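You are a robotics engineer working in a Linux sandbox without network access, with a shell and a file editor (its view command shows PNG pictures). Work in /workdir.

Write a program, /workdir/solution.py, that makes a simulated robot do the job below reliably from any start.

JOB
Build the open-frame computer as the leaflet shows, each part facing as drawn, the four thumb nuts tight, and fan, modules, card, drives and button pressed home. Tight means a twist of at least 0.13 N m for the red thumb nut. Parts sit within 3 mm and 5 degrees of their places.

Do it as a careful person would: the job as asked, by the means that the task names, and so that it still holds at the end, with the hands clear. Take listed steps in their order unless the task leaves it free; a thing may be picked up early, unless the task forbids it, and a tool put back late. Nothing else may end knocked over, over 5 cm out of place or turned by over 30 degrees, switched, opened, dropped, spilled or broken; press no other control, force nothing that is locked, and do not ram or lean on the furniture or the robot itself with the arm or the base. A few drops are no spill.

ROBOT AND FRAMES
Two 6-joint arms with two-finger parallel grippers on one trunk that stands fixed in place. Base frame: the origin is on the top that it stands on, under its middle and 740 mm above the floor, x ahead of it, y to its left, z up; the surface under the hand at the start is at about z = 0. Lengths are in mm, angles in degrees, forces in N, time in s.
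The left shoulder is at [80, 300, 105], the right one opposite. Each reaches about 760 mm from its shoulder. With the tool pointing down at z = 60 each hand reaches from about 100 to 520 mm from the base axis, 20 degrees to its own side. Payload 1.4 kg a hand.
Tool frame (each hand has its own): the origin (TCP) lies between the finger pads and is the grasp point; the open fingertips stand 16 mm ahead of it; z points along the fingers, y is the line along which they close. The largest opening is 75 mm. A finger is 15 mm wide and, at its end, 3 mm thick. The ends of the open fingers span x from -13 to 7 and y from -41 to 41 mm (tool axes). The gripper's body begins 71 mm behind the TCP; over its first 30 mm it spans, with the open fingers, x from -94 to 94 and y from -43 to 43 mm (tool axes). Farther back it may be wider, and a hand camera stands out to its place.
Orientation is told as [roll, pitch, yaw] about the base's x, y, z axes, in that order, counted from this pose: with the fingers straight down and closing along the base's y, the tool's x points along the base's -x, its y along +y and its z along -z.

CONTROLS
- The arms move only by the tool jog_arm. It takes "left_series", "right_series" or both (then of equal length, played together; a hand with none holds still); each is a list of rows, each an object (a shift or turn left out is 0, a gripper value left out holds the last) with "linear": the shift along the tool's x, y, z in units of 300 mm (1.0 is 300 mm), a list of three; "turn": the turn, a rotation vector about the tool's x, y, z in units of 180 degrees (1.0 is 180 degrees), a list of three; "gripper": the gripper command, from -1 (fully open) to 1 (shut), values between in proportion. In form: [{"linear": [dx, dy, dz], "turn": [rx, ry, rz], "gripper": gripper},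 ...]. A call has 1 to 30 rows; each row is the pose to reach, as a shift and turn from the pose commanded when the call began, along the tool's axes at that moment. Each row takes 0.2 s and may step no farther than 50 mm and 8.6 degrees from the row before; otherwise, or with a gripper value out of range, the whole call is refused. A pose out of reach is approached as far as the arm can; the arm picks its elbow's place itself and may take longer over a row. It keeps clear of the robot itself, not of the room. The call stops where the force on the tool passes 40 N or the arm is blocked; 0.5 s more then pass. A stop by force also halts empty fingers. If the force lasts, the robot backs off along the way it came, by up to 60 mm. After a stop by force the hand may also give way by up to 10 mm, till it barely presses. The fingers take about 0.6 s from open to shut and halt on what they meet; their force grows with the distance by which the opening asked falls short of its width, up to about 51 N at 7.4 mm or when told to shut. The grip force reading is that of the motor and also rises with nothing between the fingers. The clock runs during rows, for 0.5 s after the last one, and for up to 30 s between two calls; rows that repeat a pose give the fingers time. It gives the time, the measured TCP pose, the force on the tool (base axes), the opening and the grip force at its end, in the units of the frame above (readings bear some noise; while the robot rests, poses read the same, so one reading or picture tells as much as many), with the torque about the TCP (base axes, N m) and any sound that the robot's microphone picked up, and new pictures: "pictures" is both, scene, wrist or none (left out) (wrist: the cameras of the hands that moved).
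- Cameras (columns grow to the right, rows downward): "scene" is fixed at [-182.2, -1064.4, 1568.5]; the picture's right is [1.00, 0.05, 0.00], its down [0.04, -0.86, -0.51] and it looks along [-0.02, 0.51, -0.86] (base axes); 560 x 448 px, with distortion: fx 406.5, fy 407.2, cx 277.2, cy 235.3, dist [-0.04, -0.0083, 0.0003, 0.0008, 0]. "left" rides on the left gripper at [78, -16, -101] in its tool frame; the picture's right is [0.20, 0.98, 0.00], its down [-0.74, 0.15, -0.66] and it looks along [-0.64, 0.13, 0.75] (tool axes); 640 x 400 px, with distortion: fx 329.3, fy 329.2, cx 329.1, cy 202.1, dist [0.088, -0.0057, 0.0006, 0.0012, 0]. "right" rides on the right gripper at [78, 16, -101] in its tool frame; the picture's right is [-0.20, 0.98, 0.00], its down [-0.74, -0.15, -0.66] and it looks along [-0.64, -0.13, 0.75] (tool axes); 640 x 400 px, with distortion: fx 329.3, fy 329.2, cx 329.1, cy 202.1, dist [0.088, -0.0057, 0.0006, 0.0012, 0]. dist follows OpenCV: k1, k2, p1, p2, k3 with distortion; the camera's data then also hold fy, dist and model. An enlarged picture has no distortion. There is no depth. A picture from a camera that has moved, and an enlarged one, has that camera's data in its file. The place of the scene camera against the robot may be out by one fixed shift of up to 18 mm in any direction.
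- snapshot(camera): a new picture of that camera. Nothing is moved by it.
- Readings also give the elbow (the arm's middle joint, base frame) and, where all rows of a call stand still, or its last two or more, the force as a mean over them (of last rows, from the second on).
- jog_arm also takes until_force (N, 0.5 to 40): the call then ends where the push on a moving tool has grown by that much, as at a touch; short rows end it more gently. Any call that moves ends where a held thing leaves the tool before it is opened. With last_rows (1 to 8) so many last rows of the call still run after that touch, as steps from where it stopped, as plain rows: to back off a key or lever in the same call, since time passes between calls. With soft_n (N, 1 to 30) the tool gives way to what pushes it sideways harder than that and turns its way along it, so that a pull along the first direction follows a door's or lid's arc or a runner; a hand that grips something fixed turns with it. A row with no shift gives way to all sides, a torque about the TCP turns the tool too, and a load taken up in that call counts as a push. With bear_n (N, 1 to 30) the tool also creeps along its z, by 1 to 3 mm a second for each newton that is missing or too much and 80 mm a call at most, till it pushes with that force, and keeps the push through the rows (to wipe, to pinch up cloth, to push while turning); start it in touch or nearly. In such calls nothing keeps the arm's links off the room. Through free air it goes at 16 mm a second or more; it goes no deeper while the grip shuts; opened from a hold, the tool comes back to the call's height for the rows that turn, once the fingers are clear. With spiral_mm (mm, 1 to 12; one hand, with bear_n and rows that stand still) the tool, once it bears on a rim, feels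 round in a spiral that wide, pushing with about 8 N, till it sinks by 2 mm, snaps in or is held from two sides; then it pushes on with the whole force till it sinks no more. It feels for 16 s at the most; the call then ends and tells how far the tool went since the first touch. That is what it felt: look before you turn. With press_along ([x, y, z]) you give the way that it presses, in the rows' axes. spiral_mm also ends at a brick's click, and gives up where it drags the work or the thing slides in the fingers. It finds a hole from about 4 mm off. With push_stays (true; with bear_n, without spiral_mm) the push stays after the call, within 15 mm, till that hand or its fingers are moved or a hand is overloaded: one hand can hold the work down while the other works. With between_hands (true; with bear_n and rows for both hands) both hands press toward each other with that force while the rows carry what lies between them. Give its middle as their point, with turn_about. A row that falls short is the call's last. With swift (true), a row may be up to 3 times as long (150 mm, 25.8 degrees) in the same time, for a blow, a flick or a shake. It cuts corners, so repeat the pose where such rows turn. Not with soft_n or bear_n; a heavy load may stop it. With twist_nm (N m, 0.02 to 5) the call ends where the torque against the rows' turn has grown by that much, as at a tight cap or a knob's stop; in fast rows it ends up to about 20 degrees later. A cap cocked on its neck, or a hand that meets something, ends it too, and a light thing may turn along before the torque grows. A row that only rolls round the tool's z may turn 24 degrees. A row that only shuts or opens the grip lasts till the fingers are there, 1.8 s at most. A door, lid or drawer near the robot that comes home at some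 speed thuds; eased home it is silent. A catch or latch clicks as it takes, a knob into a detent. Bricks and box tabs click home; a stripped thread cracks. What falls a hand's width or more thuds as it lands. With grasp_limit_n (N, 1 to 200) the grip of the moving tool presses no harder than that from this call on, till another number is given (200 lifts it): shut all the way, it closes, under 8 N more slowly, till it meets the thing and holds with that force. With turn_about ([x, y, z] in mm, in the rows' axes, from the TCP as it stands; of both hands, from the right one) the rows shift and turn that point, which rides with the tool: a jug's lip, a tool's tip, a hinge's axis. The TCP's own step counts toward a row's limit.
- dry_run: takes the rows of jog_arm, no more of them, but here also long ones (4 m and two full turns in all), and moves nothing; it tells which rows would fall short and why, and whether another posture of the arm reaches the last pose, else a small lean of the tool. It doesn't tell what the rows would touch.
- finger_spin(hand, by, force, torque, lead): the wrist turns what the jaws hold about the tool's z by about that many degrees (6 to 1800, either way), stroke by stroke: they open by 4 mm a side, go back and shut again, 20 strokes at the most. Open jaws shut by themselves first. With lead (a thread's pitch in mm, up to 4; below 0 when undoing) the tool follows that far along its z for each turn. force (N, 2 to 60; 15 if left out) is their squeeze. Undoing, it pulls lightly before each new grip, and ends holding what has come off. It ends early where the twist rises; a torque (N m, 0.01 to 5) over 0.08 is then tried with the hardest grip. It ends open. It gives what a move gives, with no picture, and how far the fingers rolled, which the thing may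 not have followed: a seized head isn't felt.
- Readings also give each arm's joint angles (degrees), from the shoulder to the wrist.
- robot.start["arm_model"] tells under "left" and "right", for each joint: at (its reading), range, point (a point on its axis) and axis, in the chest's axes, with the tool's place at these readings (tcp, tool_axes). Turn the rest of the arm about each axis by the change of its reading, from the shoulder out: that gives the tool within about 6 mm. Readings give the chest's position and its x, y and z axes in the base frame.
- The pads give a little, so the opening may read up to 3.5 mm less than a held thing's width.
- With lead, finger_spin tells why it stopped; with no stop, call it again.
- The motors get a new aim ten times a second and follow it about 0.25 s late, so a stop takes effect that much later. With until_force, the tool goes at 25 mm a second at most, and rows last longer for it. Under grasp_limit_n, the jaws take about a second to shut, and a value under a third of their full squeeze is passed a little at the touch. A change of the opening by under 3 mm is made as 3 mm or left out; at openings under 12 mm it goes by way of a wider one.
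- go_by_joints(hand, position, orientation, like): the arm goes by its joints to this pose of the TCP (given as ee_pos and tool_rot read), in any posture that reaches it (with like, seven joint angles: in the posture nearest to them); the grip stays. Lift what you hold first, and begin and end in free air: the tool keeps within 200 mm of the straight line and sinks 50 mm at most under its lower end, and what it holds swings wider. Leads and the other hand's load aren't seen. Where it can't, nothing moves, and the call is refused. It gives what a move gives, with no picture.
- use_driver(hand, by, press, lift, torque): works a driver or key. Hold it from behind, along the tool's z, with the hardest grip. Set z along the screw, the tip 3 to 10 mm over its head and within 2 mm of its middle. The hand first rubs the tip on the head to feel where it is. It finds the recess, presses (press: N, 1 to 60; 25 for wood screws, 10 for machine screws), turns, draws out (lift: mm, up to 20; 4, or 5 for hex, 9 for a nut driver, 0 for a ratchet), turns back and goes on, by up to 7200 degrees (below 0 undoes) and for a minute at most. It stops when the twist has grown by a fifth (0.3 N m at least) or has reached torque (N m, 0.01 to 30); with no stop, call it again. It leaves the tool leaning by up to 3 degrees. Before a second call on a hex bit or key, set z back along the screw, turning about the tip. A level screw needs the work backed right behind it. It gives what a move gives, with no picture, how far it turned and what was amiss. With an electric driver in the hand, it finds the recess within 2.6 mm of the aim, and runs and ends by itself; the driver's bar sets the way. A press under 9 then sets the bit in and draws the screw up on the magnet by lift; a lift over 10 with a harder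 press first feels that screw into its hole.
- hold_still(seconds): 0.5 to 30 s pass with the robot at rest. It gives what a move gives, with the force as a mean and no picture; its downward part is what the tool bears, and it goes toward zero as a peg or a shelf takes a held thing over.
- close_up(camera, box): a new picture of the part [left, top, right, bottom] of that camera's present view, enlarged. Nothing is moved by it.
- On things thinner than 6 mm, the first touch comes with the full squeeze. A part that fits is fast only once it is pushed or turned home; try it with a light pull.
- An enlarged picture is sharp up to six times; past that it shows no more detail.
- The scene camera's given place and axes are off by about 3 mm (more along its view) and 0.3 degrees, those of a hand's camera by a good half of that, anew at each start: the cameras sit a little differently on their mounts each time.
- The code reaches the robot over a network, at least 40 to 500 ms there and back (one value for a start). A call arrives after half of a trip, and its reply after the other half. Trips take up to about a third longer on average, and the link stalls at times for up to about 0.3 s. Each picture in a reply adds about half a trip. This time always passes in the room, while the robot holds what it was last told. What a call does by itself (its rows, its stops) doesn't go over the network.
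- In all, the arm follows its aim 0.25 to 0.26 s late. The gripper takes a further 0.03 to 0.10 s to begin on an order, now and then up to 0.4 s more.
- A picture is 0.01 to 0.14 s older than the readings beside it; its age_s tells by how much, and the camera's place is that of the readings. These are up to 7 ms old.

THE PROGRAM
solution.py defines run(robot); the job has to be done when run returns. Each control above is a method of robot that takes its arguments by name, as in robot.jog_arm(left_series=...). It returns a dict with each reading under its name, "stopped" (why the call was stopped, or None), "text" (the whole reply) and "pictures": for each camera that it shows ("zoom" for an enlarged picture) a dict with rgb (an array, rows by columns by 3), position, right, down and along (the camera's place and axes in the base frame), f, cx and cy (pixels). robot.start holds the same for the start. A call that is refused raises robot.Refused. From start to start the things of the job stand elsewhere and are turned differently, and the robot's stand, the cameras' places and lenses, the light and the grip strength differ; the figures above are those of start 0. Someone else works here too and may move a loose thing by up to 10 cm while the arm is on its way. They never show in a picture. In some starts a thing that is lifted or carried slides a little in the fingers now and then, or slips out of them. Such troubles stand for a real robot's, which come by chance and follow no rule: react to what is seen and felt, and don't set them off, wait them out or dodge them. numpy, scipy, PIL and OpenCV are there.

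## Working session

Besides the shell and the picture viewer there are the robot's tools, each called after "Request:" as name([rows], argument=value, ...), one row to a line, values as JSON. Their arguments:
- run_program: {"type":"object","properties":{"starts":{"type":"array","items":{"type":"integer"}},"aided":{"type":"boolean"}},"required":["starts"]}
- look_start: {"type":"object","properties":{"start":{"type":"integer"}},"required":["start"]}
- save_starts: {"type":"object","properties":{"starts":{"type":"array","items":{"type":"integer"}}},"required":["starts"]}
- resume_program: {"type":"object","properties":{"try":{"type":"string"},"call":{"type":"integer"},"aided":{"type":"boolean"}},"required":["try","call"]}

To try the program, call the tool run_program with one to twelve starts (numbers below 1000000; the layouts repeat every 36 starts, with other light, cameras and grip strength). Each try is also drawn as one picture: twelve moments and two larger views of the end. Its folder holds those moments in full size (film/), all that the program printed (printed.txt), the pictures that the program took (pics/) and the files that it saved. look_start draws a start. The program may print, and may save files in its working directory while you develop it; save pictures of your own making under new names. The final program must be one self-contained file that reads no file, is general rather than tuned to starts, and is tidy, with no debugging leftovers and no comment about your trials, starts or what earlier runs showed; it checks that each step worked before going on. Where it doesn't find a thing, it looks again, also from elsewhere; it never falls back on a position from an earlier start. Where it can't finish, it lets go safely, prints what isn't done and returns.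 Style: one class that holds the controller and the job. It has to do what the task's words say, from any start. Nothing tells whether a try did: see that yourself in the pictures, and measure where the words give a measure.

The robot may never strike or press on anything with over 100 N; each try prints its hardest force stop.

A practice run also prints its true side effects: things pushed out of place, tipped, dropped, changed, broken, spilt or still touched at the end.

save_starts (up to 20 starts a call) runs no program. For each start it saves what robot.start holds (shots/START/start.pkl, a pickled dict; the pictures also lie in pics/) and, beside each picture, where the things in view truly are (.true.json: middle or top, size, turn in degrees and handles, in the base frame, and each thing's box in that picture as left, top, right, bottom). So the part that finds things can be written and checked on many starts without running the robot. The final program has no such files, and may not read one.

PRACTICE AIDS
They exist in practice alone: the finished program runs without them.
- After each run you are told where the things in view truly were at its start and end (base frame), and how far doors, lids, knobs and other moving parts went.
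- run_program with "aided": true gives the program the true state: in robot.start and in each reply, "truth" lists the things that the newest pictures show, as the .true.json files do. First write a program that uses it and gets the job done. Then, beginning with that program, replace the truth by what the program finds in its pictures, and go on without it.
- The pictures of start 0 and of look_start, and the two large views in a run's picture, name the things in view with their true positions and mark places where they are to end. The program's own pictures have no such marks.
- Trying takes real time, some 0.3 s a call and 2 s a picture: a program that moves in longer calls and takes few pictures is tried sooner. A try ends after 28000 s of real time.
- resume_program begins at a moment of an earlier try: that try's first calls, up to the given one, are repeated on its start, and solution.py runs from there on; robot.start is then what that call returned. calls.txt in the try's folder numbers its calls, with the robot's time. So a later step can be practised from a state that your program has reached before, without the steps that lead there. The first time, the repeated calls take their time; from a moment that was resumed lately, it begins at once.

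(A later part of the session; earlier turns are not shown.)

```bash
cd /workdir; cat src/a_geom.py src/b_shapes.py
```

```text
"""Builds the open-frame computer.

Every part has a small solid model. The hand cameras fit these models to their pictures, and a Kalman
filter turns the fits into the places of the parts and the errors of the arms' readings. Moves are planned
in joint space against the same models. Lengths are in mm, joint angles in degrees.
"""
import functools
import itertools
from types import SimpleNamespace as Record

import cv2
import numpy as np
from scipy.spatial.distance import cdist
from scipy.spatial.transform import Rotation

# ---------------------------------------------------------------- rigid motions

DEG = np.pi / 180
EYE = np.eye(4)


def pose(R=np.eye(3), p=(0, 0, 0)):
    T = np.eye(4)
    T[:3, :3], T[:3, 3] = R, p
    return T


def spin(vector):
    return cv2.Rodrigues(np.array(vector, float))[0]


def at(x=0., y=0., z=0., yaw=0., pitch=0., roll=0.):
    return pose(spin([0, 0, yaw * DEG]) @ spin([0, pitch * DEG, 0]) @ spin([roll * DEG, 0, 0]), (x, y, z))


def inv(T):
    return np.linalg.inv(T)


def apply(T, points):
    shift = T[..., :3, 3]
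    return np.asarray(points, float) @ np.swapaxes(T[..., :3, :3], -1, -2) + (shift if T.ndim == 2 else shift[:, None])


def nudge(T, step):
    """T moved by a shift and a rotation vector along its own axes."""
    return T @ pose(spin(step[3:]), step[:3])


def between(A, B):
    """The step with which nudge takes A to B."""
    D = inv(A) @ B
    return np.r_[D[:3, 3], Rotation.from_matrix(D[:3, :3]).as_rotvec()]


def adjoint(T):
    """Carries a small step given in the frame T over to the frame that T is given in."""
    A = np.kron(np.eye(2), T[:3, :3])
    A[:3, 3:] = np.cross(T[:3, 3], T[:3, :3].T).T
    return A


def spread(shift, turn):
    """A covariance of steps from deviations in mm and degrees."""
    return np.diag(np.r_[np.ones(3) * shift, np.ones(3) * turn * DEG] ** 2)


def norm(v):
    return np.linalg.norm(v, axis=-1)


# ---------------------------------------------------------------- the arm

DOWN = at(pitch=180)
LINKS = [((0, 0, 0), 2), ((20, 0, 0), 1), ((0, 0, 264), 1), ((245, 0, 60), 1), ((74, 0, 0), 2), ((0, 0, 0), 0)]
FLANGE = at(166.3, 0, -44, pitch=90)
LOW = np.array([-140, -80, -64, -88, -88, -118.])
HIGH = np.array([140, 118, 85, 88, 88, 118.])
FRICTION = np.array([[-.4, 0, 0, -.55, -.68, -.76], [.4, 0, 0, .55, .68, .76]])
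FRICTION_BY_LOAD = np.array([[0, -1.3, -1.25, -2.4, -2, -2], [0, .93, .9, 1.8, 2, 2]])
SCATTER = np.array([.1, .3, .45, .2, .1, .1])
STIFFNESS = np.array([80, 80, 80, 10, 10, 10]) * 1000 * DEG
FINGER = [(-71, -94, 7, 2, 28), (-52, -67.5, 5.1, 3.8, 25.1), (-10.4, -28.5, 5.35, .67, 7.6), (15, -6.3, 5.7, 0, 2.93),
          (16, -3, 4, 0, 2)]
OPEN = 75.


def chain(base, q):
    """The frames of the six links and of the tool, for any number of postures."""
    q = np.asarray(q, float) * DEG
    T, frames = base, []
    for joint, (offset, axis) in enumerate(LINKS):
        link = np.tile(pose(p=offset), q.shape[:-1] + (1, 1))
        a, b = (axis + 1) % 3, (axis + 2) % 3
        link[..., a, a] = link[..., b, b] = np.cos(q[..., joint])
        link[..., b, a] = np.sin(q[..., joint])
        link[..., a, b] = -link[..., b, a]
        T = T @ link
        frames.append(T)
    return np.stack(frames + [T @ FLANGE], -3)


def posture(base, tool):
    """The joint angles for tool poses; NaN where they are too far."""
    T = inv(base) @ tool @ inv(FLANGE)
    x, y, z = np.moveaxis(T[..., :3, 3], -1, 0)
    swing = np.arctan2(y, x)
    c, s = np.cos(swing)[..., None], np.sin(swing)[..., None]
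    out, across = c * T[..., 0, :3] + s * T[..., 1, :3], c * T[..., 1, :3] - s * T[..., 0, :3]
    pitch = np.arctan2(-T[..., 2, 0], out[..., 0])
    pitch = np.where(pitch < -2, pitch + 2 * np.pi, pitch)
    r, h = np.hypot(x, y) - 20 - 74 * np.cos(pitch), z + 74 * np.sin(pitch)
    d, upper, fore = np.hypot(r, h), 264, np.hypot(245, 60)
    with np.errstate(invalid='ignore'):
        shoulder = np.pi / 2 - np.arctan2(h, r) - np.arccos((upper ** 2 + d * d - fore ** 2) / (2 * upper * d))
        elbow = np.pi / 2 + np.arctan2(60, 245) - np.arccos((upper ** 2 + fore ** 2 - d * d) / (2 * upper * fore))
    return np.stack([swing, shoulder, elbow, pitch - shoulder - elbow, np.arcsin(np.clip(across[..., 0], -1, 1)),
                     np.arctan2(-across[..., 2], across[..., 1])], -1) / DEG


def jacobian(frames, T):
    """The step of the frame T, riding on the tool, for a degree of each joint."""
    axes = np.array([frames[j][:3, axis] for j, (_, axis) in enumerate(LINKS)]) * DEG
    return np.c_[np.cross(axes, T[:3, 3] - frames[:6, :3, 3]) @ T[:3, :3], axes @ T[:3, :3]].T


def hand_balls(width, side):
    """Balls (x, y, z, radius) that fill the fingers, the gripper and its camera."""
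    balls = []
    for z in (14.5, 10, 4, -3, -11, -21, -34, -49, -64):
        back, front, thick = (np.interp(z, [f[0] for f in FINGER], [f[k] for f in FINGER]) for k in (1, 2, 4))
        r = thick / 2
        for x in np.linspace(back + r, front - r, 4):
            balls += [(x, sign * (width / 2 + r), z, r * (1 if z > -15 else 1.15)) for sign in (-1, 1)]
    balls += [(x, y, -88, 23) for x in (-74, -44, -14) for y in (-36, 0, 36)]
    balls += [(-44, 0, -120, 40), (-44, 0, -160, 42), (30, -8 * side, -118, 14), (78, -16 * side, -103, 25)]
    return np.array(balls)


ARM_BALLS = ([(1, (0, 0, z), 46) for z in (0, 70, 135, 200, 264)] + [(2, (x, 0, 60), 42) for x in (60, 120, 180, 245)]
             + [(3, (37, 0, 0), 40), (3, (74, 0, 55), 42)])

# ---------------------------------------------------------------- solid models

COLOURS = dict(wood=(165, 115, 65), pcb=(32, 105, 56), black=(42, 42, 42), hole=(14, 14, 14), blue=(40, 85, 155),
               cream=(215, 205, 180), yellow=(225, 185, 50), plate=(172, 172, 170), white=(215, 212, 200),
               red=(165, 25, 15), purple=(95, 50, 140), orange=(215, 115, 45), green=(65, 160, 70),
               grey=(108, 108, 108), steel=(150, 150, 150), teal=(22, 48, 54))
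INK = .03


def prism(outline, z0, z1, colour, weight=1., T=EYE, top=None, circle=None):
    """A convex solid. Its weight tells how much its edges count in a fit."""
    outline = np.array(outline, float)
    return Record(foot=outline, top=outline if top is None else np.array(top, float), z=(z0, z1), colour=colour,
                  weight=weight, T=T, circle=circle)


def oblong(x0, x1, y0, y1):
    return [(x0, y0), (x1, y0), (x1, y1), (x0, y1)]


def box(x, y, length, width, *rest):
    return prism(oblong(x - length / 2, x + length / 2, y - width / 2, y + width / 2), *rest)


def disc(x, y, r, *rest):
    a = np.arange(16) * np.pi / 8
    return prism(np.c_[x + 1.01 * r * np.cos(a), y + 1.01 * r * np.sin(a)], *rest, circle=(x, y, r))


def ticks(length, step):
    n = max(int(length / step + .4), 1)
    return (np.arange(n)[:, None] + .5) / n


def solid_edges(s, step):
    """Rows of point, tangent and radius; a radius marks the outline of a cylinder, which depends on the view."""
    (z0, z1), runs = s.z, []
    levels = [(s.top, z1)] if z1 - z0 < .3 else [(s.foot, z0), (s.top, z1)]

    def line(a, b, radius=0.):
        u = ticks(norm(b - a), step)
        runs.append(np.c_[a + u * (b - a), 0 * u + (b - a) / norm(b - a), 0 * u + radius])

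    if s.circle:
        x, y, r = s.circle
        a = ticks(max(6.3 * r, 16 * step), step) * 2 * np.pi
        runs += [np.c_[x + r * np.cos(a), y + r * np.sin(a), z + 0 * a, -np.sin(a), np.cos(a), 0 * a, 0 * a]
                 for _, z in levels]
        for sign in (-1, 1)[:2 * len(levels) - 2]:
            line(np.r_[x, y, z0], np.r_[x, y, z1], sign * r)
    else:
        for i in range(len(s.foot)):
            for ring, z in levels:
                line(np.r_[ring[i - 1], z], np.r_[ring[i], z])
            if len(levels) > 1:
                line(np.r_[s.foot[i], z0], np.r_[s.top[i], z1])
    rows = np.concatenate(runs)
    return np.c_[apply(s.T, rows[:, :3]), rows[:, 3:6] @ s.T[:3, :3].T, rows[:, 6]]


def shape(solids, step=.8):
    """Prepares solids for ray casting (planes), for fitting (edge points) and for planning (boxes)."""
    planes, edges, corners, boxes = [], [np.zeros((0, 9))], [], []
    for k, s in enumerate(solids):
        foot, top = np.insert(s.foot, 2, s.z[0], 1), np.insert(s.top, 2, s.z[1], 1)
        n = np.cross(np.roll(foot, -1, 0) - foot, top - foot)
        n = np.r_[n / norm(n)[:, None], [[0, 0, 1], [0, 0, -1]]]
        d = (n * np.r_[foot, top[:1], foot[:1]]).sum(1)
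        n = n @ s.T[:3, :3].T
        planes.append(np.c_[n, d + n @ s.T[:3, 3], np.full(len(n), k)])
        own = np.r_[foot, top]
        corners.append(apply(s.T, own))
        if s.z[1] - s.z[0] > .3:
            boxes.append((s.T @ pose(p=(own.min(0) + own.max(0)) / 2), np.ptp(own, axis=0) / 2))
        if s.weight:
            rows = solid_edges(s, step)
            edges.append(np.c_[rows, np.full(len(rows), k), np.full(len(rows), s.weight)])
    planes, corners = np.concatenate(planes).astype(np.float32), np.concatenate(corners)
    owner = planes[:, 4].astype(int)
    hull = np.concatenate([apply(T, list(itertools.product(*(np.linspace(-h, h, int(h / 9) + 2) for h in half))))
                           for T, half in sorted(boxes, key=lambda b: -np.sort(b[1])[1:].prod())[:3]])
    return Record(normals=planes[:, :3], offsets=planes[:, 3], owner=owner,
                  first=np.searchsorted(owner, np.arange(len(solids))), edges=np.concatenate(edges), hull=hull,
                  names=np.array([s.colour for s in solids]), colours=np.array([COLOURS[s.colour] for s in solids], float),
                  middle=(corners.min(0) + corners.max(0)) / 2, radius=norm(np.ptp(corners, axis=0)) / 2,
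                  box_poses=np.array([b[0] for b in boxes]), box_halves=np.array([b[1] for b in boxes]))


def gripper_shape(width, weight=0.):
    solids = [box(-42, 0, 104, 110, -110, -68, 'black', 0)]
    for sign in (-1, 1):
        rings = [oblong(back, front, *sorted(sign * (width / 2 + np.array([gap, thick]))))
                 for _, back, front, gap, thick in FINGER]
        solids += [prism(rings[k], FINGER[k][0], FINGER[k + 1][0], 'black', weight * (k > 0), top=rings[k + 1])
                   for k in range(4)]
    return shape(solids)


CORNERS = [(-1, -1), (1, 1), (-1, 1), (1, -1)]
HOLES = [(94.3 * a, 77.3 * b) for a, b in CORNERS]
POSTS = [(-33, 8.1), (77.2, 8.1)]
SOCKET = (22.1, 8.1)
SLOTS = [(16, -42), (16, -62)]
CARD_SLOT = (-69.1, 14.1)
BOARD_X = -52
BAYS = [(133.7, 40.3), (93.6, 40.3)]
RING = (113.7, -55)
PLATE_Z = 16.
STUD = 30.


def frame_solids():
    solids = [box(0, 0, 336, 195.4, -5.4, 0, 'plate'), disc(*RING, 19, 0, 16.2, 'black'),
              disc(*RING, 10.6, 16.2, 16.2 + INK, 'hole', .5)]
    for (x, y), top in zip(HOLES, (STUD, STUD, STUD - 4, STUD - 4)):
        solids += [disc(BOARD_X + x, y, 2, 0, top - 2, 'steel'), disc(BOARD_X + x, y, .8, top - 2, top, 'steel', 0)]
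    for x, y in BAYS:
        solids += [box(x, y, 15.6, 78.6, 0, 24.1, 'black'), box(x, y, 10.5, 73.8, 24.1, 24.1 + INK, 'hole', .5)]
    return solids


def board_solids():
    sx, sy = SOCKET
    solids = [box(0, 0, 203, 170, -1.6, 0, 'pcb'), box(sx, sy, 45, 45, 0, 2.9, 'cream'),
              prism([(-9.1, -23), (1.3, -23), (-9.1, -12.6)], 0, INK, 'yellow'),
              box(22.1, 49.9, 64.2, 15.2, 0, 19.8, 'black', .3), box(*CARD_SLOT, 9.1, 91.6, 0, 10, 'blue')]
    for x, y in HOLES:
        solids += [disc(x, y, 5.1, 0, INK, 'white', 2), disc(x, y, 2.65, 0, 2 * INK, 'steel')]
    for x, y in SLOTS:
        solids += [box(x, y, 140.6, 8.5, 0, 7.15, 'black'), box(x, y, 136.1, 4, 7.15, 7.15 + INK, 'hole', .3)]
    for a, b in CORNERS:
        solids += [box(sx + 21 * a, sy + 15.25 * b, 3.2, 7.1, 2.9, 5.5, 'cream', .5),
                   box(sx + 15.25 * a, sy + 21 * b, 7.1, 3.2, 2.9, 5.5, 'cream', .5)]
    for x, y in POSTS:
        solids += [disc(x, y, 4, 0, 11.6, 'steel', 0), disc(x, y, 2, 11.6, 24.5, 'steel', .5),
                   disc(x, y, .8, 24.5, 26.5, 'steel', 0)]
    for k in range(4):
        solids += [disc(-22.1 - 8 * k, 48.2, 3, 0, 7.5, 'steel', 0), disc(-22.1 - 8 * k, 48.2, 2.8, 7.5, 7.5 + INK, 'white', .5)]
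    return solids + [box(x, 74.3, length, 22, 0, height, 'steel', .5)
                     for x, length, height in ((-36.1, 18, 23.7), (-12, 20, 29.7), (14, 20, 29.7), (40.1, 18, 17.7))]


def cut_square(half, cut):
    return [(cut - half, -half), (half, -half), (half, half), (-half, half), (-half, cut - half)]


def sink_solids():
    solids = [box(0, 0, 54.9, 56, 4.2, 29.6, 'steel'), box(0, 0, 128, 15.9, 4.2, 6.3, 'black', 1.5),
              box(0, 0, 30, 30, 0, 4.2, 'steel', 0)]
    for a in (-1, 1):
        solids += [disc(55 * a, 0, 3, 6.3, 6.3 + INK, 'steel', 2), disc(23.5 * a, 23.5 * a, 2, 29.6, 35, 'steel', .5)]
    return solids


def card_solids():
    solids = [box(0, -2, 16.3, 140, 12.6, 70.1, 'black'), box(.2, -42, 12.2, 47.9, 70.1, 70.1 + INK, 'green', 2),
              box(0, 68.7, 18, 1.3, 12.6, 76, 'steel', .5), box(0, 2.9, 1.6, 84, 0, 12.6, 'yellow', 0)]
    face = at(8.15, yaw=90, roll=90)
    for y in (-37.6, 25.3):
        solids += [disc(y, 38.2, 25.4, 0, INK, 'green', 1, face), disc(y, 38.2, 22.6, 0, 2 * INK, 'black', 1, face)]
    return solids


SHAPES = dict(
    frame=shape(frame_solids(), 1.5),
    board=shape(board_solids(), 1.5),
    spacer=shape([disc(0, 0, 6.5, 0, 16, 'white'), disc(0, 0, 2.5, 16, 16 + INK, 'grey')]),
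    nut=shape([disc(0, 0, 8.8, 6.4, 20, 'red'), disc(0, 0, 6.1, 0, 6.4, 'red'), disc(0, 0, 2.3, 20, 20 + INK, 'hole')]),
    button=shape([disc(0, 0, 10, 0, 13.2, 'black'), disc(0, 0, 13.5, 13.2, 21.4, 'steel'),
                  disc(0, 0, 9.55, 21.4, 23.4, 'green')]),
    chip=shape([prism(cut_square(19, 5.1), 0, 1.5, 'pcb'), prism(cut_square(16.1, 8), 1.5, 4.4, 'steel'),
                prism([(-11.2, -11.2), (-.9, -11.2), (-11.2, -.9)], 4.4, 4.4 + INK, 'yellow')]),
    sink=shape(sink_solids()),
    fan=shape([box(0, 0, 56, 56, 0, 15, 'black'), disc(0, 0, 26.3, 15, 15 + INK, 'teal', .5),
               disc(0, 0, 8, 15, 15 + 2 * INK, 'white', 2)]
              + [disc(23.6 * a, 23.6 * b, 2.2, 15, 15 + INK, 'hole', 2) for a, b in CORNERS]),
    module=shape([box(0, 0, 133, 6.5, 7.5, 34, 'white'), box(46.4, 0, 30.4, 6.9, 27.6, 34.4, 'purple', 2),
                  box(0, 0, 133, 1.3, 0, 7.5, 'pcb', 0)]),
    card=shape(card_solids()),
    drive=shape([box(0, 0, 6.6, 70, 0, 100, 'blue'), box(0, 28, 7.2, 15, 94.2, 100.3, 'orange', 2),
                 box(0, 61.5, 57.2, 60.7, 0, INK, 'white', 1, at(3.3, yaw=90, roll=90))]),
    chip_stand=shape([box(0, 0, 48, 48, 0, 3, 'black'), box(0, 0, 26, 26, 3, 14, 'black', 0)]),
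    module_stand=shape([box(0, 0, 152, 70, 0, 10.5, 'grey')]),
    card_stand=shape([box(0, 0, 60, 120, 0, 15, 'grey')]),
    drive_stand=shape([box(0, 0, 80, 90, 0, 22, 'grey')]),
    board_stand=shape([box(0, 0, 136, 140, 0, 20, 'grey', 0)]),
    leaflet=shape([box(0, -3, 420, 6, 0, 297, 'white', 1, at(0, -96, 0, roll=-27))], 3),
)
```

```bash
cd /workdir; cat src/c_vision.py src/d_parts.py
```

```text
# ---------------------------------------------------------------- fitting models to pictures

OPPONENT = np.array([[1 / 3, 1 / 3, 1 / 3], [1.1, -1.1, 0], [.55, .55, -1.1]])


def camera_pose(picture):
    u, _, v = np.linalg.svd(np.array([picture['right'], picture['down'], picture['along']]).T)
    return pose(u @ v, picture['position'])


def make_view(picture):
    """The picture without lens distortion."""
    rgb, f, centre = picture['rgb'], picture['f'], np.array([picture['cx'], picture['cy']])
    valid = np.ones(rgb.shape[:2], bool)
    if 'dist' in picture:
        height, width = valid.shape
        old = np.array([[f, 0, centre[0]], [0, picture['fy'], centre[1]], [0, 0, 1]])
        f, centre = f * 1.125, centre * 1.125 - [20, 6]
        new = np.array([[f, 0, centre[0]], [0, f, centre[1]], [0, 0, 1]])
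        x, y = cv2.initUndistortRectifyMap(old, np.array(picture['dist']), None, new, (width + 40, height + 38), cv2.CV_32FC1)
        valid = (x > 0) & (y > 0) & (x < width - 1) & (y < height - 1)
        rgb = cv2.remap(rgb, x, y, cv2.INTER_CUBIC, borderMode=cv2.BORDER_REPLICATE)
    valid[:3] = valid[-3:] = valid[:, :3] = valid[:, -3:] = False
    return Record(rgb=rgb, f=f, centre=centre, valid=valid, blurred={})


def project(view, X):
    return view.f * X[..., :2] / np.maximum(X[..., 2:], 1) + view.centre


def rays(view, pixels):
    d = np.c_[(pixels - view.centre) / view.f, np.ones(len(pixels))]
    return d / norm(d)[:, None]


def lookup(image, pixels):
    """The image at these pixels, its border standing for all that lies beyond."""
    index = np.clip(np.rint(pixels), 0, [image.shape[1] - 1, image.shape[0] - 1]).astype(int)
    return image[index[..., 1], index[..., 0]]


def cast(scene, directions, up):
    """Sends rays from the origin into a list of (shape, pose): range, what is hit, its shade and whether it mirrors."""
    n = len(directions)
    ranges, hit, shiny = np.full(n, 1e5), np.full(n, -1), np.zeros(n, bool)
    shade = np.tile(np.array(COLOURS['wood'], float), (n, 1))
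    for number, (model, T) in enumerate(scene):
        middle = apply(T, model.middle)
        along = directions @ middle
        k = np.flatnonzero((middle @ middle - along ** 2 < model.radius ** 2) & (along > -model.radius))
        if not len(k):
            continue
        slope = (directions[k] @ T[:3, :3]).astype(np.float32) @ model.normals.T
        slope[slope == 0] = 1e-9
        t = (model.offsets + model.normals @ (T[:3, 3] @ T[:3, :3]).astype(np.float32)) / slope
        entering = np.where(slope < 0, t, -1e6)
        near = np.maximum.reduceat(entering, model.first, 1)
        near[(near > np.minimum.reduceat(np.where(slope > 0, t, 1e6), model.first, 1)) | (near < 0)] = 1e6
        closer = near.min(1) < ranges[k]
        k, near = k[closer], near[closer]
        solid = near.argmin(1)
        face = np.where(model.owner == solid[:, None], entering[closer], -1e7).argmax(1)
        light = .6 + .4 * np.clip(model.normals[face] @ (up @ T[:3, :3]), -.5, 1)
        ranges[k], hit[k], shiny[k] = near.min(1), number * 1000 + solid, model.names[solid] == 'steel'
        shade[k] = model.colours[solid] * light[:, None]
    return ranges, hit, shade, shiny


def visible_edges(view, model, M, others, most):
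    """The edge points of the model at M (camera frame) that show, with the step in colour expected across each."""
    E = model.edges
    X, t = apply(M, E[:, :3]), E[:, 3:6] @ M[:3, :3].T
    k = E[:, 6] != 0
    v = X[k] - t[k] * (X[k] * t[k]).sum(1)[:, None]
    d = norm(v)[:, None] + 1e-6
    sine = np.clip(E[k, 6:7] / d, -.9, .9)
    X[k] += E[k, 6:7] * (np.cross(t[k], v) * np.sqrt(1 - sine ** 2) - sine * v) / d
    u, tangent = project(view, X), t[:, :2] - X[:, :2] * t[:, 2:] / np.maximum(X[:, 2:], 1)
    k = np.flatnonzero((X[:, 2] > 15) & lookup(view.valid, u) & (norm(tangent) > .15))
    k = k[np.linspace(0, len(k) - 1, min(len(k), 3 * most)).astype(int)]
    u, X, n = u[k], X[k], np.c_[-tangent[k, 1], tangent[k, 0]] / norm(tangent[k])[:, None]
    side = n * max(1., view.f / 600)
    ranges, hit, shade, shiny = (a.reshape((3, len(k)) + a.shape[1:])
                                 for a in cast([(model, M)] + others, rays(view, np.r_[u - side, u + side, u]), view.up))
    change = (np.log(shade[1] + 10) - np.log(shade[0] + 10)) @ OPPONENT.T
    g = np.flatnonzero((ranges[2] > norm(X) - .8) & (hit[:2] == E[k, 7]).any(0) & (norm(change) > .12))
    cell = np.floor(u[g] / 3.5) @ [3, 3000] + np.rint(np.abs(n[g, 0]) * 2)
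    g = g[np.sort(np.unique(cell, return_index=True)[1])]
    g = g[np.linspace(0, len(g) - 1, min(len(g), most)).astype(int)]
    X, n = X[g], n[g]
    slope = view.f / X[:, 2:] * np.c_[n, -(n * X[:, :2]).sum(1) / X[:, 2]] @ M[:3, :3]
    return Record(u=u[g], n=n, change=change[g], shiny=shiny[:2].any(0)[g], crease=(hit[0] == hit[1])[g],
                  weight=E[k[g], 8], J=np.c_[slope, np.cross(apply(inv(M), X), slope)])


def edge_candidates(view, e, reach, blur, count):
    """For each edge point, where picture edges cross its normal and how well each looks like the one expected."""
    if blur not in view.blurred:
        view.blurred[blur] = cv2.GaussianBlur(view.rgb.astype(np.float32), (0, 0), blur)
    step = max(.5, .6 * blur)
    offsets = np.arange(-np.ceil(reach / step) - 2, np.ceil(reach / step) + 3) * step
    P = e.u[:, None] + offsets[:, None] * e.n[:, None]
    along = np.c_[-e.n[:, 1], e.n[:, 0]][:, None] * max(1.5, 1.5 * blur)
    profile = sum(cv2.remap(view.blurred[blur], (P + a * along).astype(np.float32), None, cv2.INTER_LINEAR,
                            borderMode=cv2.BORDER_REPLICATE) for a in (-1, 0, 1)) / 3
    slope, offsets = norm(profile[:, 2:] - profile[:, :-2]), offsets[1:-1]
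    h = int(np.ceil(1.6 * max(blur, .9) / step))
    logs = np.log(np.pad(profile, ((0, 0), (h, h), (0, 0)), 'edge') + 10) @ OPPONENT.T.astype(np.float32)
    change = (logs[:, 2 * h:] - logs[:, :-2 * h])[:, 1:-1]
    size, expected, tint = norm(change) + 1e-6, norm(e.change)[:, None], norm(e.change[:, 1:])[:, None] + 1e-6
    cosine = np.einsum('nki,ni->nk', change, e.change) / size / expected
    tinted = np.einsum('nki,ni->nk', change[..., 1:], e.change[:, 1:]) / tint ** 2
    like = np.clip((cosine - .1) / .7, 0, 1)
    like = np.where(tint > .3, np.maximum(like * np.clip(.3 + 4 * tinted, .15, 1), np.clip(tinted / .45, 0, .9)), like)
    unsure = (e.shiny | e.crease)[:, None] | (expected < .45)
    like = np.maximum(like, .6 * unsure)
    faint = np.where(unsure, .08, np.clip(.25 * expected, .1, .3))
    peak = np.zeros(slope.shape, bool)
    peak[:, 1:-1] = (slope[:, 1:-1] > np.maximum(slope[:, :-2], 1.5 * step)) & (slope[:, 1:-1] >= slope[:, 2:])
    quality = like * size ** 2 / (size ** 2 + faint ** 2) * peak * lookup(view.valid, P[:, 1:-1])
    j = np.argsort(-quality * (1 - .3 * np.abs(offsets) / reach), 1)[:, :count]
    i, inner = np.arange(len(j))[:, None], np.clip(j, 1, len(offsets) - 2)
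    a, b, c = slope[i, inner - 1], slope[i, inner], slope[i, inner + 1]
    return offsets[j] + step * np.clip(.5 * (a - c) / np.minimum(a - 2 * b + c, -1e-6), -.5, .5), quality[i, j]


def fit(view, model, prior, cov, others, rng, start=None):
    """The likeliest pose of the model in the camera frame, its information matrix and the share of edges found."""
    M, stiffness, fine = prior if start is None else start, inv(cov), float(np.clip(view.f / 900, .7, 1.5))
    for attempt in range(6):
        e = visible_edges(view, model, M, others, 250 if attempt < 1 else 400)
        if len(e.u) < 8:
            return None
        J, away, weight = e.J, between(prior, M), e.weight * min(1., 120 / e.weight.sum())
        doubt = np.sqrt(np.percentile(((J @ cov) * J).sum(1), 85))
        reach = np.clip(2.8 * doubt, 4 * fine, 60 * fine)
        offsets, quality = edge_candidates(view, e, reach, fine if reach < 14 * fine else 2 * fine, 4 if reach < 15 else 7)
        steps, scales = np.zeros((1, 6)), np.geomspace(1.8 * fine, .7 * fine, 6)
        if doubt > 1.2 * fine:
            scale = max(doubt / 5, 1.2 * fine)
            steps = np.r_[steps, 1.2 * rng.standard_normal((int(min(150 * doubt, 2500)), 6)) @ np.linalg.cholesky(cov).T]
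            grid = np.linspace(-reach, reach, 61)[:, None]
            table = (quality[:, None] * np.exp(-.5 * ((grid - offsets[:, None]) / scale) ** 2)).max(2) * weight[:, None]
            table[:, [0, -1]] = 0
            cells = np.clip(np.rint((steps @ J.T + reach) * 30 / reach), 0, 60).astype(int)
            merit = table[np.arange(len(J)), cells].sum(1) - .25 * ((steps + away) @ stiffness * (steps + away)).sum(1)
            steps, scales = steps[np.argsort(-merit)[:10]], np.geomspace(1.3 * scale, max(fine, scale / 3), 8)
        for scale in scales:
            errors = offsets - (steps @ J.T)[..., None]
            belief = quality * np.exp(-.5 * (errors / scale) ** 2)
            total = belief.sum(2)
            trust = weight * total / (total + .15) / scale ** 2
            info = (J.T * trust[:, None]) @ J
            pull = (trust * (belief * errors).sum(2) / (total + 1e-9)) @ J - (steps + away) @ stiffness
            steps = steps + np.linalg.solve(info + stiffness, pull[..., None])[..., 0]
        best = (belief.max(2) @ weight - .25 * ((steps + away) @ stiffness * (steps + away)).sum(1)).argmax()
        M, moved = nudge(M, steps[best]), J @ steps[best]
        if len(steps) == 1 and np.abs(moved).max() < 1.5 * fine:
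            break
        cov = inv(stiffness + info[best] / (30 if len(steps) > 1 else 5))
    found = (quality * np.exp(-.5 * ((offsets - moved[:, None]) / (1.2 * fine)) ** 2)).max(1)
    step, score, count = between(prior, M), found @ weight / weight.sum(), e.weight.sum()
    return Record(M=M, step=step, info=info[best], score=score, count=count,
                  good=score > .33 + 2 / count and step @ stiffness @ step < 60)


# ---------------------------------------------------------------- how each part is handled

PAD = 9.
BACK = 40.
NUT_OPENING = 29.
LONGEST_STROKE = 204
PITCH = .7
TIGHT = .28
ANY_YAW = range(0, 360, 15)


def grips(width, yaws, spots, leans, extra=0.):
    """Tool poses in a part's frame that put the pads on these spots, closing across the part's y turned by each yaw."""
    return [(at(x, y, z + .05 * abs(lean), yaw, lean) @ DOWN @ at(z=-PAD), width, extra + cost + (lean / 25) ** 2)
            for yaw in yaws for x, y, z, cost in spots for lean in leans]


def part(all_grips, turns, play, rise, mouth, push, stands, weight=0.):
    """turns: the yaws that look alike; play: room beside each finger; rise: the lift that frees it; mouth: how far it
    goes into its place; push: the force that seats it; stands: whether it can be put down on the table."""
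    tools, widths, costs = map(np.array, zip(*all_grips))
    return Record(grips=tools, widths=widths, costs=costs, turns=np.array([at(yaw=yaw) for yaw in turns]),
                  round=len(turns) > 4, play=play, rise=rise, mouth=mouth, push=push, stands=stands, weight=weight)


LEANS = range(-60, 61, 10)
PARTS = dict(
    spacer=part(grips(13, ANY_YAW, [(0, 0, 11, 0)], LEANS), ANY_YAW, 8, 12, STUD, 3, True),
    nut=part(grips(18, ANY_YAW, [(0, 0, 14.5, 0)], LEANS), ANY_YAW, 8, 12, 12.4, 3, True),
    button=part(grips(27, ANY_YAW, [(0, 0, 21.5, 0)], LEANS), ANY_YAW, 8, 12, 13.2, 25, True),
    chip=part(grips(38, range(0, 360, 90), [(0, 0, 6.2, 0)], range(-30, 31, 5)), [0], 6, 10, 2.7, 2, False),
    sink=part(grips(56, (0, 180), [(0, 0, 22, 0)], LEANS) + grips(55, (90, 270), [(0, 0, 23, 0)], LEANS, .5),
              (0, 180), 8, 12, 15, 4, True, 1.5),
    fan=part(grips(56, range(0, 360, 90), [(0, 0, 10, 0)], LEANS), range(0, 360, 90), 8, 12, 5.4, 20, True),
    module=part(grips(6.6, (0, 180), [(x, 0, 26, abs(x) / 20) for x in range(-54, 55, 18)], LEANS), [0], 7, 14, 6, 28, False),
    card=part(grips(16.3, (90, 270), [(0, y, 58, abs(y) / 20) for y in range(-54, 55, 18)], LEANS), [0], 9, 18, 9, 28, False),
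    drive=part(grips(6.8, (90, 270), [(0, y, z, abs(y) / 20 + (88 - z) / 40) for y, z in
                                      ((0, 88), (-12, 88), (12, 88), (-24, 88), (24, 88), (-24, 66), (24, 66))], LEANS),
               [0], 7, 26, 24, 25, False),
    board=part(grips(43, (0, 180), [(2, 63.8, 12, 0)], range(-30, 31, 10)), [0], 6, 20, STUD - 16, 4, False, 3),
)


def cheapest(costs, extra):
    """The index and the whole cost of the best entry, working out the dear extra cost only where it matters."""
    costs, known = costs.copy(), set()
    while True:
        k = np.unravel_index(costs.argmin(), costs.shape)
        if k in known or costs[k] == np.inf:
            return k, costs[k]
        costs[k] += extra(*k)
        known.add(k)


def gap(room, centres, radii):
    """The narrowest gap between balls and the boxes and balls of a room, up to 30 mm."""
    least, middle = min(30, (cdist(centres, room.centres) - radii[:, None] - room.radii).min()), centres.mean(0)
    near = (norm(np.maximum(np.abs(middle @ room.turns + room.shifts) - room.halves, 0))
            < (norm(centres - middle) + radii).max() + least)
    outside = np.abs(centres @ room.turns[near] + room.shifts[near, None]) - room.halves[near, None]
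    return (norm(np.maximum(outside, 0)) + np.minimum(outside.max(-1), 0) - radii).min(initial=least)
```

```bash
cd /workdir; cat src/e_ctrl.py
```

```text
OFFSET, GIVE, SAG, BASE, TOOL, DRIFT = (slice(k, k + 6) for k in range(0, 36, 6))
DRIFT_COV = spread(.45, .13)
RESTING = spread([25, 25, .3], [.15, .15, 10])


class Builder:
    """The controller and the job."""

    def __init__(self, robot):
        self.robot, self.reply = robot, robot.start
        self.rng = np.random.default_rng(0)
        self.cov = np.zeros((0, 0))
        self.things = []
        self.arms = [self.make_arm('left', 1), self.make_arm('right', -1)]

    # ------------------------------------------------------------ readings and estimates

    def make_arm(self, name, side):
        arm = Record(name=name, side=side, home=at(60, 300 * side, 105), errors=np.zeros(36), stickiness=np.ones((2, 6)),
                     held=None, grip=None, shut=False, parked=False, synced=False, width=OPEN)
        arm.errors[GIVE] = [-.38, -.07, -.06, -.13, -.15, -.16]
        cov = np.diag(np.r_[1.5, 2, 2.5, 3, 2.5, 4, .06, .03, .03, .05, .04, .04, .01, .3, .5, .8, .5, 1, np.zeros(18)] ** 2)
        cov[BASE, BASE], cov[TOOL, TOOL], cov[DRIFT, DRIFT] = spread([8, 6, 4], [.6, 1, .4]), spread(.8, .3), DRIFT_COV
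        arm.states = self.add_states(cov)
        arm.drift = slice(arm.states.stop - 6, arm.states.stop)
        reading = self.reading(arm)
        arm.read = arm.cmd = posture(arm.home, reading)
        arm.lens = self.reply['pictures'][name]
        arm.mount = arm.told_mount = inv(reading) @ camera_pose(arm.lens)
        return arm

    def add_states(self, cov):
        n = len(self.cov)
        self.cov = np.pad(self.cov, (0, len(cov)))
        self.cov[n:, n:] = cov
        return slice(n, n + len(cov))

    def add_thing(self, kind, T, cov):
        thing = Record(kind=kind, shape=SHAPES[kind], T=T, holder=None, placed=False, states=self.add_states(cov))
        self.things.append(thing)
        return thing

    def restart(self, thing, T, cov, holder=None):
        """Gives a thing a new pose, in the room or in a hand, and forgets what was known of it."""
        self.cov[thing.states] = self.cov[:, thing.states] = 0
        self.cov[thing.states, thing.states] = cov
        thing.T, thing.holder = T, holder

    def all_of(self, kind):
        return [thing for thing in self.things if thing.kind == kind]

    def reading(self, arm):
        return at(*self.reply[arm.name + '_ee_pos'], *self.reply[arm.name + '_tool_rot'][::-1]) @ DOWN

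    def call(self, control, **arguments):
        self.reply = getattr(self.robot, control)(**arguments)
        for arm in self.arms:
            arm.width = self.reply[arm.name + '_gripper_width']
            self.note_reading(arm, self.reading(arm))
            if arm.name + '_series' in arguments and (self.reply['stopped'] or 'out of reach' in self.reply['text']):
                arm.cmd, arm.synced = arm.read, False
                self.cov[arm.drift, arm.drift] += 2 * DRIFT_COV
        return self.reply

    def note_reading(self, arm, reading):
        """The part of an arm's error that no parameter explains is forgotten as the arm moves on."""
        read = posture(arm.home, reading)
        keep = np.exp(-np.abs(read - arm.read).sum() / 40)
        self.cov[arm.drift] *= keep
        self.cov[:, arm.drift] *= keep
        self.cov[arm.drift, arm.drift] += (1 - keep ** 2) * DRIFT_COV
        arm.errors[DRIFT] *= keep
        arm.read = read

    def lever(self, arm, q):
        """How hard the hand's weight pulls on each joint."""
        frames = chain(arm.home, q)
        return jacobian(frames, pose(p=apply(frames[6], (-35, 0, -110))))[2] / DEG / 300

    def joints(self, arm):
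        x = arm.errors
        return arm.read + x[OFFSET] + x[GIVE] * (arm.cmd - arm.read) + x[SAG] * self.lever(arm, arm.read)

    def frames(self, arm, q):
        frames = chain(nudge(arm.home, arm.errors[BASE]), q)
        frames[..., 6, :, :] = frames[..., 6, :, :] @ nudge(EYE, arm.errors[TOOL] + arm.errors[DRIFT])
        return frames

    def tool(self, arm):
        return self.frames(arm, self.joints(arm))[6]

    def solve(self, arm, tool):
        return posture(nudge(arm.home, arm.errors[BASE]), tool @ inv(nudge(EYE, arm.errors[TOOL] + arm.errors[DRIFT])))

    def where(self, thing):
        return thing.T if thing.holder is None else self.tool(thing.holder) @ thing.T

    def sensitivity(self, arm, T):
        """How a frame that rides on the arm's tool depends on all the states."""
        H = np.zeros((6, len(self.cov)))
        if arm is not None:
            frames = self.frames(arm, self.joints(arm))
            J, tool = jacobian(frames, T), adjoint(inv(T) @ frames[6])
            H[:, arm.states] = np.c_[J, J * (arm.cmd - arm.read), J * self.lever(arm, arm.read),
                                     adjoint(inv(T) @ arm.home), tool, tool]
        return H

    def correct(self, H, info, pull):
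        """The Kalman update for a measurement given by its information matrix and vector."""
        gain = self.cov @ H.T @ inv(np.eye(len(H)) + info @ H @ self.cov @ H.T)
        change = gain @ pull
        self.cov -= gain @ info @ H @ self.cov
        self.cov = (self.cov + self.cov.T) / 2
        for arm in self.arms:
            arm.errors += change[arm.states]
        for thing in self.things:
            thing.T = nudge(thing.T, change[thing.states])

    # ------------------------------------------------------------ looking

    def take(self, arm, point=None, size=60.):
        """A picture from the arm's camera; with a point, an enlarged one that is so many mm wide there."""
        if point is None:
            picture = self.robot.snapshot(camera=arm.name)['pictures'][arm.name]
        else:
            wide, X = arm.lens, apply(inv(self.tool(arm) @ arm.mount), point)
            whole = np.array(wide['rgb'].shape[1::-1])
            half = whole / 2 * np.clip(wide['f'] * size / max(X[2], 1) / whole[0], 1 / 6, 1)
            slope = X[:2] / max(X[2], 1)
            middle = np.clip(wide['f'] * slope * (1 + wide['dist'][0] * slope @ slope) + [wide['cx'], wide['cy']],
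                             half, whole - half)
            picture = self.robot.close_up(camera=arm.name, box=np.r_[middle - half, middle + half].tolist())['pictures']['zoom']
        self.note_reading(arm, camera_pose(picture) @ inv(arm.told_mount))
        view = make_view(picture)
        view.arm, view.grippers = arm, [gripper_shape(each.width) for each in self.arms]
        view.up = (self.tool(arm) @ arm.mount)[2, :3]
        return view

    def scene(self, view, without=None):
        """All that is known, in the frame of the view's camera."""
        seen = inv(self.tool(view.arm) @ view.arm.mount)
        return ([(gripper, seen @ self.tool(arm)) for gripper, arm in zip(view.grippers, self.arms)]
                + [(thing.shape, seen @ self.where(thing)) for thing in self.things if thing is not without])

    def jump(self, thing):
        """The covariance of a sudden shift that the thing may have made."""
        if thing.holder is None:
            return spread([3, 3, 2], [3, 3, 5]) * min(1, 60 / thing.shape.radius)
        A = adjoint(inv(thing.T) @ at(z=PAD))
        return A @ spread([3, .3, 3], [1, 6, 1.5]) @ A.T

    def measure(self, view, thing, wary=False):
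        """Fits a thing to a view, and learns from it if the fit is good. If wary, it allows for a sudden shift.
        Returns the fit, or None if too little shows."""
        arm, W = view.arm, self.where(thing)
        H = self.sensitivity(thing.holder, W) - self.sensitivity(arm, W)
        H[:, thing.states] += np.eye(6)
        cov = H @ self.cov @ H.T + spread(.2, .1)
        prior, others = inv(self.tool(arm) @ arm.mount) @ W, self.scene(view, thing)
        found = fit(view, thing.shape, prior, cov, others, self.rng)
        if found is None or found.count < 20:
            return None
        if wary and found.score < .65:
            jump = self.jump(thing)
            shifted = fit(view, thing.shape, prior, cov + jump, others, self.rng)
            if shifted is not None and shifted.good and shifted.score > found.score + .08:
                self.cov[thing.states, thing.states] += jump
                found, cov = shifted, cov + jump
        if found.good:
            eye = apply(inv(found.M), (0, 0, 0))
            ray = np.r_[eye * (norm(eye) * .3 / view.f + .35) / thing.shape.radius, 0, 0, 0]
            floor = spread(.12, 10 / thing.shape.radius) + np.outer(ray, ray)
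            soften = inv(np.eye(6) + found.info @ floor)
            self.correct(H, soften @ found.info, soften @ (found.info + inv(cov)) @ found.step)
        return found

    def look(self, arm, things, point=None, size=60., subject=None):
        """Measures things in a new picture. Returns whether the subject, which may have shifted, was made out."""
        view, seen = self.take(arm, point, size), False
        for thing in things:
            found = self.measure(view, thing, thing is subject)
            seen |= thing is subject and found is not None and found.good
        return seen

    def calibrate_mount(self, arm):
        """Finds where the camera sits from the outline of the open fingers."""
        view = self.take(arm, apply(self.tool(arm), (0, 0, -4)), 115)
        found = fit(view, gripper_shape(arm.width, 1.), inv(arm.mount), spread(2, .1), [], self.rng)
        if found is not None and found.score > .4:
            arm.mount = inv(found.M)
        return found is not None and found.score > .4

    # ------------------------------------------------------------ room to move

    def slack(self, arm, q):
        """Degrees left to the nearest joint limit."""
        both = np.stack([q, q - arm.errors[OFFSET]])
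        return np.nan_to_num(np.minimum(both - LOW, HIGH - both).min((0, -1)), nan=-99)

    def balls(self, arm, q, width, load=None):
        """Balls that fill the arm, its hand and a load (shape, pose in the hand) for each posture, their radii, and
        the gap that the robot itself sees between that hand and its upper arm."""
        q, hand = np.reshape(q, (-1, 6)), hand_balls(width, arm.side)
        if load is not None:
            hand = np.r_[hand, np.insert(apply(load[1], load[0].hull), 3, 0, 1)]
        frames, told = self.frames(arm, q), chain(EYE, q - arm.errors[OFFSET])
        links = np.stack([(frames[:, link] @ np.r_[p, 1.])[:, :3] for link, p, _ in ARM_BALLS], 1)
        X = apply(inv(told[:, 1]) @ told[:, 6], hand[:, :3])
        own = (norm(X - np.clip(X, 0, [0, 0, 264])) - hand[:, 3]).min(1) - 49
        return np.concatenate([links, apply(frames[:, 6], hand[:, :3])], 1), np.r_[[r for _, _, r in ARM_BALLS], hand[:, 3]], own

    def obstacles(self, arm, moved=(), other=None):
        """Boxes round all that the arm must not touch. moved: pairs of a thing and another pose for it, or None."""
        poses, halves = [[at(z=-50), at(-20, 0, 400)]], [[(2000, 2000, 50), (55, 55, 400)]]
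        for each in self.arms:
            poses.append([each.home @ at(z=-70), each.home @ at(z=-100)])
            halves.append([(38, 38, 35), (38, 102, 12)])
        for thing in self.things:
            T = next((T for one, T in moved if one is thing), None if thing.holder is arm else self.where(thing))
            if T is not None:
                poses.append(T @ thing.shape.box_poses)
                halves.append(thing.shape.box_halves)
        partner = self.partner(arm)
        centres, radii, _ = self.balls(partner, *(other or (self.joints(partner), partner.width)))
        back = inv(np.concatenate(poses))
        return Record(turns=back[:, :3, :3].transpose(0, 2, 1), shifts=back[:, :3, 3], halves=np.concatenate(halves),
                      centres=centres[0], radii=radii)

    def partner(self, arm):
        return self.arms[arm is self.arms[0]]

    def clearance(self, arm, q, width, room, load=None, wary=False):
        """The narrowest gap between the arm and the obstacles, up to 30 mm, for each posture. If wary, the thick
        parts of the arm count as thicker still."""
        centres, radii, own = self.balls(arm, q, width, load)
        radii, n = radii + wary * np.clip(.5 * radii - .7, 0, 8), len(ARM_BALLS)
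        return np.minimum(2 * own, [min(gap(room, points[2:n], radii[2:n]), gap(room, points[n:], radii[n:])) for points in centres])

    def load(self, arm):
        return None if arm.held is None else (arm.held.shape, arm.held.T)

    def route(self, arm, goal, width):
        """Postures that lead to the goal with room to spare, or None."""
        start, room, load = self.joints(arm), self.obstacles(arm), self.load(arm)
        ends = self.frames(arm, np.array([start, goal]))[:, 6, :3, 3]
        tight = self.clearance(arm, [start, goal], width, room, load)

        def free(a, b, margin):
            q = np.linspace(a, b, int(np.abs((b - a) * [8, 8, 6, 4.5, 3.5, 2]).sum() / 14) + 2)
            away = cdist(self.frames(arm, q)[:, 6, :3, 3], ends)
            need = np.minimum((np.minimum(tight * .7, tight - 1.5) + .25 * away).min(1), margin)
            order = self.rng.permutation(len(q))
            return all((self.clearance(arm, q[k], width, room, load) >= need[k]).all()
                       for k in np.array_split(order, len(q) // 6 + 1))

        def raised(q):
            T = self.frames(arm, q)[6]
            lifted = self.solve(arm, at(z=self.rng.uniform(20, 110)) @ T)
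            if self.rng.random() < .5 or self.slack(arm, lifted) < 2:
                lifted = q + self.rng.uniform([-8, -35, -20, -30, -8, -15], [8, 0, 25, 10, 8, 15]) * self.rng.uniform(.2, 1.3)
            return np.clip(lifted, LOW + 8, HIGH - 8)

        for margin in (22, 14, 8):
            if free(start, goal, margin):
                return [goal]
            trees = [[[start]], [[goal]]]
            for attempt in range(70):
                grow, far = trees[attempt % 2], trees[1 - attempt % 2]
                branch = grow[self.rng.integers(len(grow)) if attempt > 12 else 0]
                q = raised(branch[-1] + (far[0][0] - branch[-1]) * self.rng.choice([0, 0, .5 * self.rng.random()]))
                if free(branch[-1], q, margin):
                    grow.append(branch + [q])
                    for twig in sorted(far, key=lambda twig: norm(twig[-1] - q))[:3]:
                        if free(q, twig[-1], margin):
                            path = grow[-1] + twig[::-1]
                            return (path[::-1] if attempt % 2 else path)[1:]
        return None

    # ------------------------------------------------------------ moving

    def drive(self, arm, commands, **options):
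        """Sends joint commands as rows. Returns whether all of them ran."""
        arm.parked, dense, last = False, [], arm.cmd
        for q in commands:
            step = between(*chain(arm.home, [last, q])[:, 6])
            rows = max(norm(step[:3]) / 45, norm(step[3:]) / DEG / 7.5) / (3 if options.get('swift') else 1)
            dense += list(np.linspace(last, q, int(rows) + 2)[1:])
            last = q
        for k in range(0, len(dense), 30):
            origin = chain(arm.home, arm.cmd)[6]
            steps = [between(origin, T) for T in chain(arm.home, dense[k:k + 30])[:, 6]]
            rows = [dict(linear=(s[:3] / 300).tolist(), turn=(s[3:] / np.pi).tolist()) for s in steps]
            arm.cmd = dense[k:k + 30][-1]
            if self.call('jog_arm', **{arm.name + '_series': rows}, **options)['stopped']:
                return False
        return True

    def sync(self, arm):
        """Makes the commanded pose known again; only in free air."""
        T = chain(arm.home, arm.cmd)[6]
        angles = Rotation.from_matrix((T @ DOWN)[:3, :3]).as_euler('xyz', degrees=True)
        self.call('go_by_joints', hand=arm.name, position=T[:3, 3].tolist(), orientation=angles.tolist())
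        arm.synced = True

    def set_fingers(self, arm, width, **options):
        value = float(np.clip(1 - 2 * width / OPEN, -1, 1))
        self.call('jog_arm', **{arm.name + '_series': [dict(gripper=value)]}, **options)

    def friction(self, arm, q):
        """How far the command leads each joint when it moves down (first row) and up."""
        return (FRICTION + FRICTION_BY_LOAD * np.abs(self.lever(arm, q))) * arm.stickiness

    def burden(self, arm, q):
        """How far the command leads each joint to bear what is held."""
        if arm.held is None:
            return 0
        centre = apply(self.frames(arm, q)[6] @ arm.held.T, arm.held.shape.middle)
        return -PARTS[arm.held.kind].weight * self.thrust(arm, q, centre)

    def thrust(self, arm, q, point):
        """How far the command leads each joint for a newton of downward push at a point of the room."""
        return -jacobian(self.frames(arm, q), pose(p=point))[2] / DEG / STIFFNESS

    def command(self, arm, q, direction, extra=0.):
        """The command that drags each joint up (1) or down (-1) to this posture, or lets it rest there (0)."""
        x, friction = arm.errors, self.friction(arm, q)
        lead = friction.mean(0) + direction * (np.ptp(friction, axis=0) / 2 + extra) + self.burden(arm, q)
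        return np.clip(q - x[OFFSET] - x[SAG] * self.lever(arm, q) + (1 - x[GIVE]) * lead, LOW, HIGH)

    def follow(self, arm, postures, speed=28., rest=2):
        """Goes through postures at up to so many mm a row, slowly at both ends."""
        knots = np.array([self.joints(arm)] + list(postures))
        fine = np.concatenate([np.linspace(a, b, 12, endpoint=False) for a, b in zip(knots, knots[1:])] + [knots[-1:]])
        tools = chain(arm.home, fine)[:, 6]
        strides = np.maximum(norm(np.diff(tools[:, :3, 3], axis=0)), 3.5 * norm(np.diff(tools[:, :3, :3], axis=0).reshape(-1, 9)) / DEG)
        along, marks = np.r_[0, np.cumsum(strides + 1e-6)], [0.]
        while marks[-1] < along[-1]:
            marks.append(marks[-1] + min(speed, 6 + .7 * marks[-1], 2.5 + .4 * (along[-1] - marks[-1])))
        path = np.stack([np.interp(marks[1:], along, column) for column in fine.T], 1)
        q, direction, commands = knots[0], np.zeros(6), []
        for goal in path:
            going = np.abs(goal - q) > .08
            q, direction = np.where(going, goal, q), np.where(going, np.sign(goal - q), direction)
            commands.append(self.command(arm, q, direction))
        return self.drive(arm, commands + commands[-1:] * rest + [self.command(arm, q, 0)] * (rest > 0))

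    def slide(self, arm, goal, speed=8., rest=2):
        """Takes the tool straight to a pose."""
        T = self.tool(arm)
        step = between(T, goal)
        q = self.solve(arm, np.array([nudge(T, step * u) for u in np.linspace(0, 1, int(norm(step[:3]) / 8) + 2)[1:]]))
        q = q[np.cumprod(self.slack(arm, q) > -3) > 0]
        return len(q) > 0 and self.follow(arm, q, speed, rest)

    def travel(self, arm, goal, width=None):
        """Takes the arm to a posture by a free way."""
        if not arm.synced:
            self.sync(arm)
        path = self.route(arm, goal, max(arm.width, width or 0))
        return path is not None and self.follow(arm, path)

    def settle(self, arm, T, goal, allowed, dip=False, tries=6):
        """Small moves of the surest joints till the frame T on the tool is at the goal, to within what is allowed
        along and about its axes (mm, degrees); with dip, till a dip would take it there. Returns the moves made."""
        allowed, extra = np.array(allowed) * [1, 1, 1, DEG, DEG, DEG], np.zeros(6)
        subsets = np.array(list(itertools.product((0, 1), repeat=6)))
        for attempt in range(tries):
            q = self.joints(arm)
            frames = self.frames(arm, q)
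            error, J = between(frames[6] @ T, goal) / allowed, jacobian(frames, frames[6] @ T) / allowed[:, None]
            if dip:
                error, J = error - J[:, 1] * error[2] / J[2, 1], J - np.outer(J[:, 1], J[2] / J[2, 1])
            J = J * subsets[:, None]
            moves = np.linalg.solve(J.transpose(0, 2, 1) @ J + .1 * np.eye(6), (error @ J)[..., None])
            costs = (((J @ moves)[..., 0] - error) ** 2).sum(1) + ((J * SCATTER) ** 2).sum((1, 2)) * .4
            if np.abs(error).max() < 1 or costs.argmin() == 0:
                return attempt
            move = moves[costs.argmin(), :, 0]
            direction = np.sign(move) * (np.abs(move) > .02)
            if not self.drive(arm, [self.command(arm, q + move, direction, extra)] * 3 + [self.command(arm, q + move, 0)]):
                break
            extra = np.clip(extra + .5 * direction * (q + move - self.joints(arm)), -.2, .6)
        return tries

    def dip(self, arm, T, depth):
        """Lowers the frame T on the tool by the shoulder alone, which keeps it from straying."""
        q, shoulder = self.joints(arm), np.eye(6)[1]
        frames = self.frames(arm, q)
        angle = -depth / jacobian(frames, frames[6] @ T)[2, 1]
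        steps = np.r_[np.linspace(0, angle, int(abs(depth) / 2.5) + 2), angle]
        return self.drive(arm, [self.command(arm, q + step * shoulder, shoulder * np.sign(angle)) for step in steps])

    def watch(self, arm, point, thing):
        """Puts the arm's camera where it sees a point from another side than the other arm's does, if it can."""
        other, room = self.partner(arm), self.obstacles(arm, [(thing, None)])
        bearing = np.arctan2(*(point - arm.home[:3, 3])[1::-1]) / DEG
        q = self.rng.uniform([bearing - 60, -50, -40, -70, -60, -100], [bearing + 60, 50, 60, 75, 60, 100], (8000, 6))
        tools = self.frames(arm, q)[:, 6]
        cameras = tools @ arm.mount
        distance = norm(point - cameras[:, :3, 3])
        sight = (point - cameras[:, :3, 3]) / distance[:, None]
        seen, first = np.einsum('ni,nij->nj', sight, cameras[:, :3, :3]), point - (self.tool(other) @ other.mount)[:3, 3]
        usable = ((self.slack(arm, q) > 6) & (np.abs(seen[:, 0]) < .5) & (seen[:, 2] > 0)
                  & (seen[:, 1] > -.42) & (seen[:, 1] < .6 * np.abs(seen[:, 0]) - .25)
                  & (sight[:, 2] < -.22) & (norm(tools[:, :2, 3] - point[:2]) > 170) & (tools[:, 2, 3] > 70))
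        costs = distance / 120 + 5 * (sight @ first / norm(first)) ** 2 + 2 * sight[:, 2] ** 2 + norm(q - self.joints(arm)) / 200

        def hindrance(k):
            line = point - sight[k] * np.geomspace(7, distance[k], 50)[:, None]
            if self.clearance(arm, q[k], arm.width, room)[0] < 28:
                return np.inf
            return np.clip(3 - gap(room, line, .08 * norm(line - point)), 0, 8)

        (k,), cost = cheapest(np.where(usable, costs, np.inf), hindrance)
        return cost < np.inf and self.travel(arm, q[k])

    def parking(self, arm):
        return np.array([45. * arm.side, -14, 0, 80, 0, 0])

    def park(self, arm):
        if not arm.parked:
            arm.parked = self.travel(arm, self.parking(arm))
        if arm.held is None and arm.width > 3:
            self.set_fingers(arm, 0)
```

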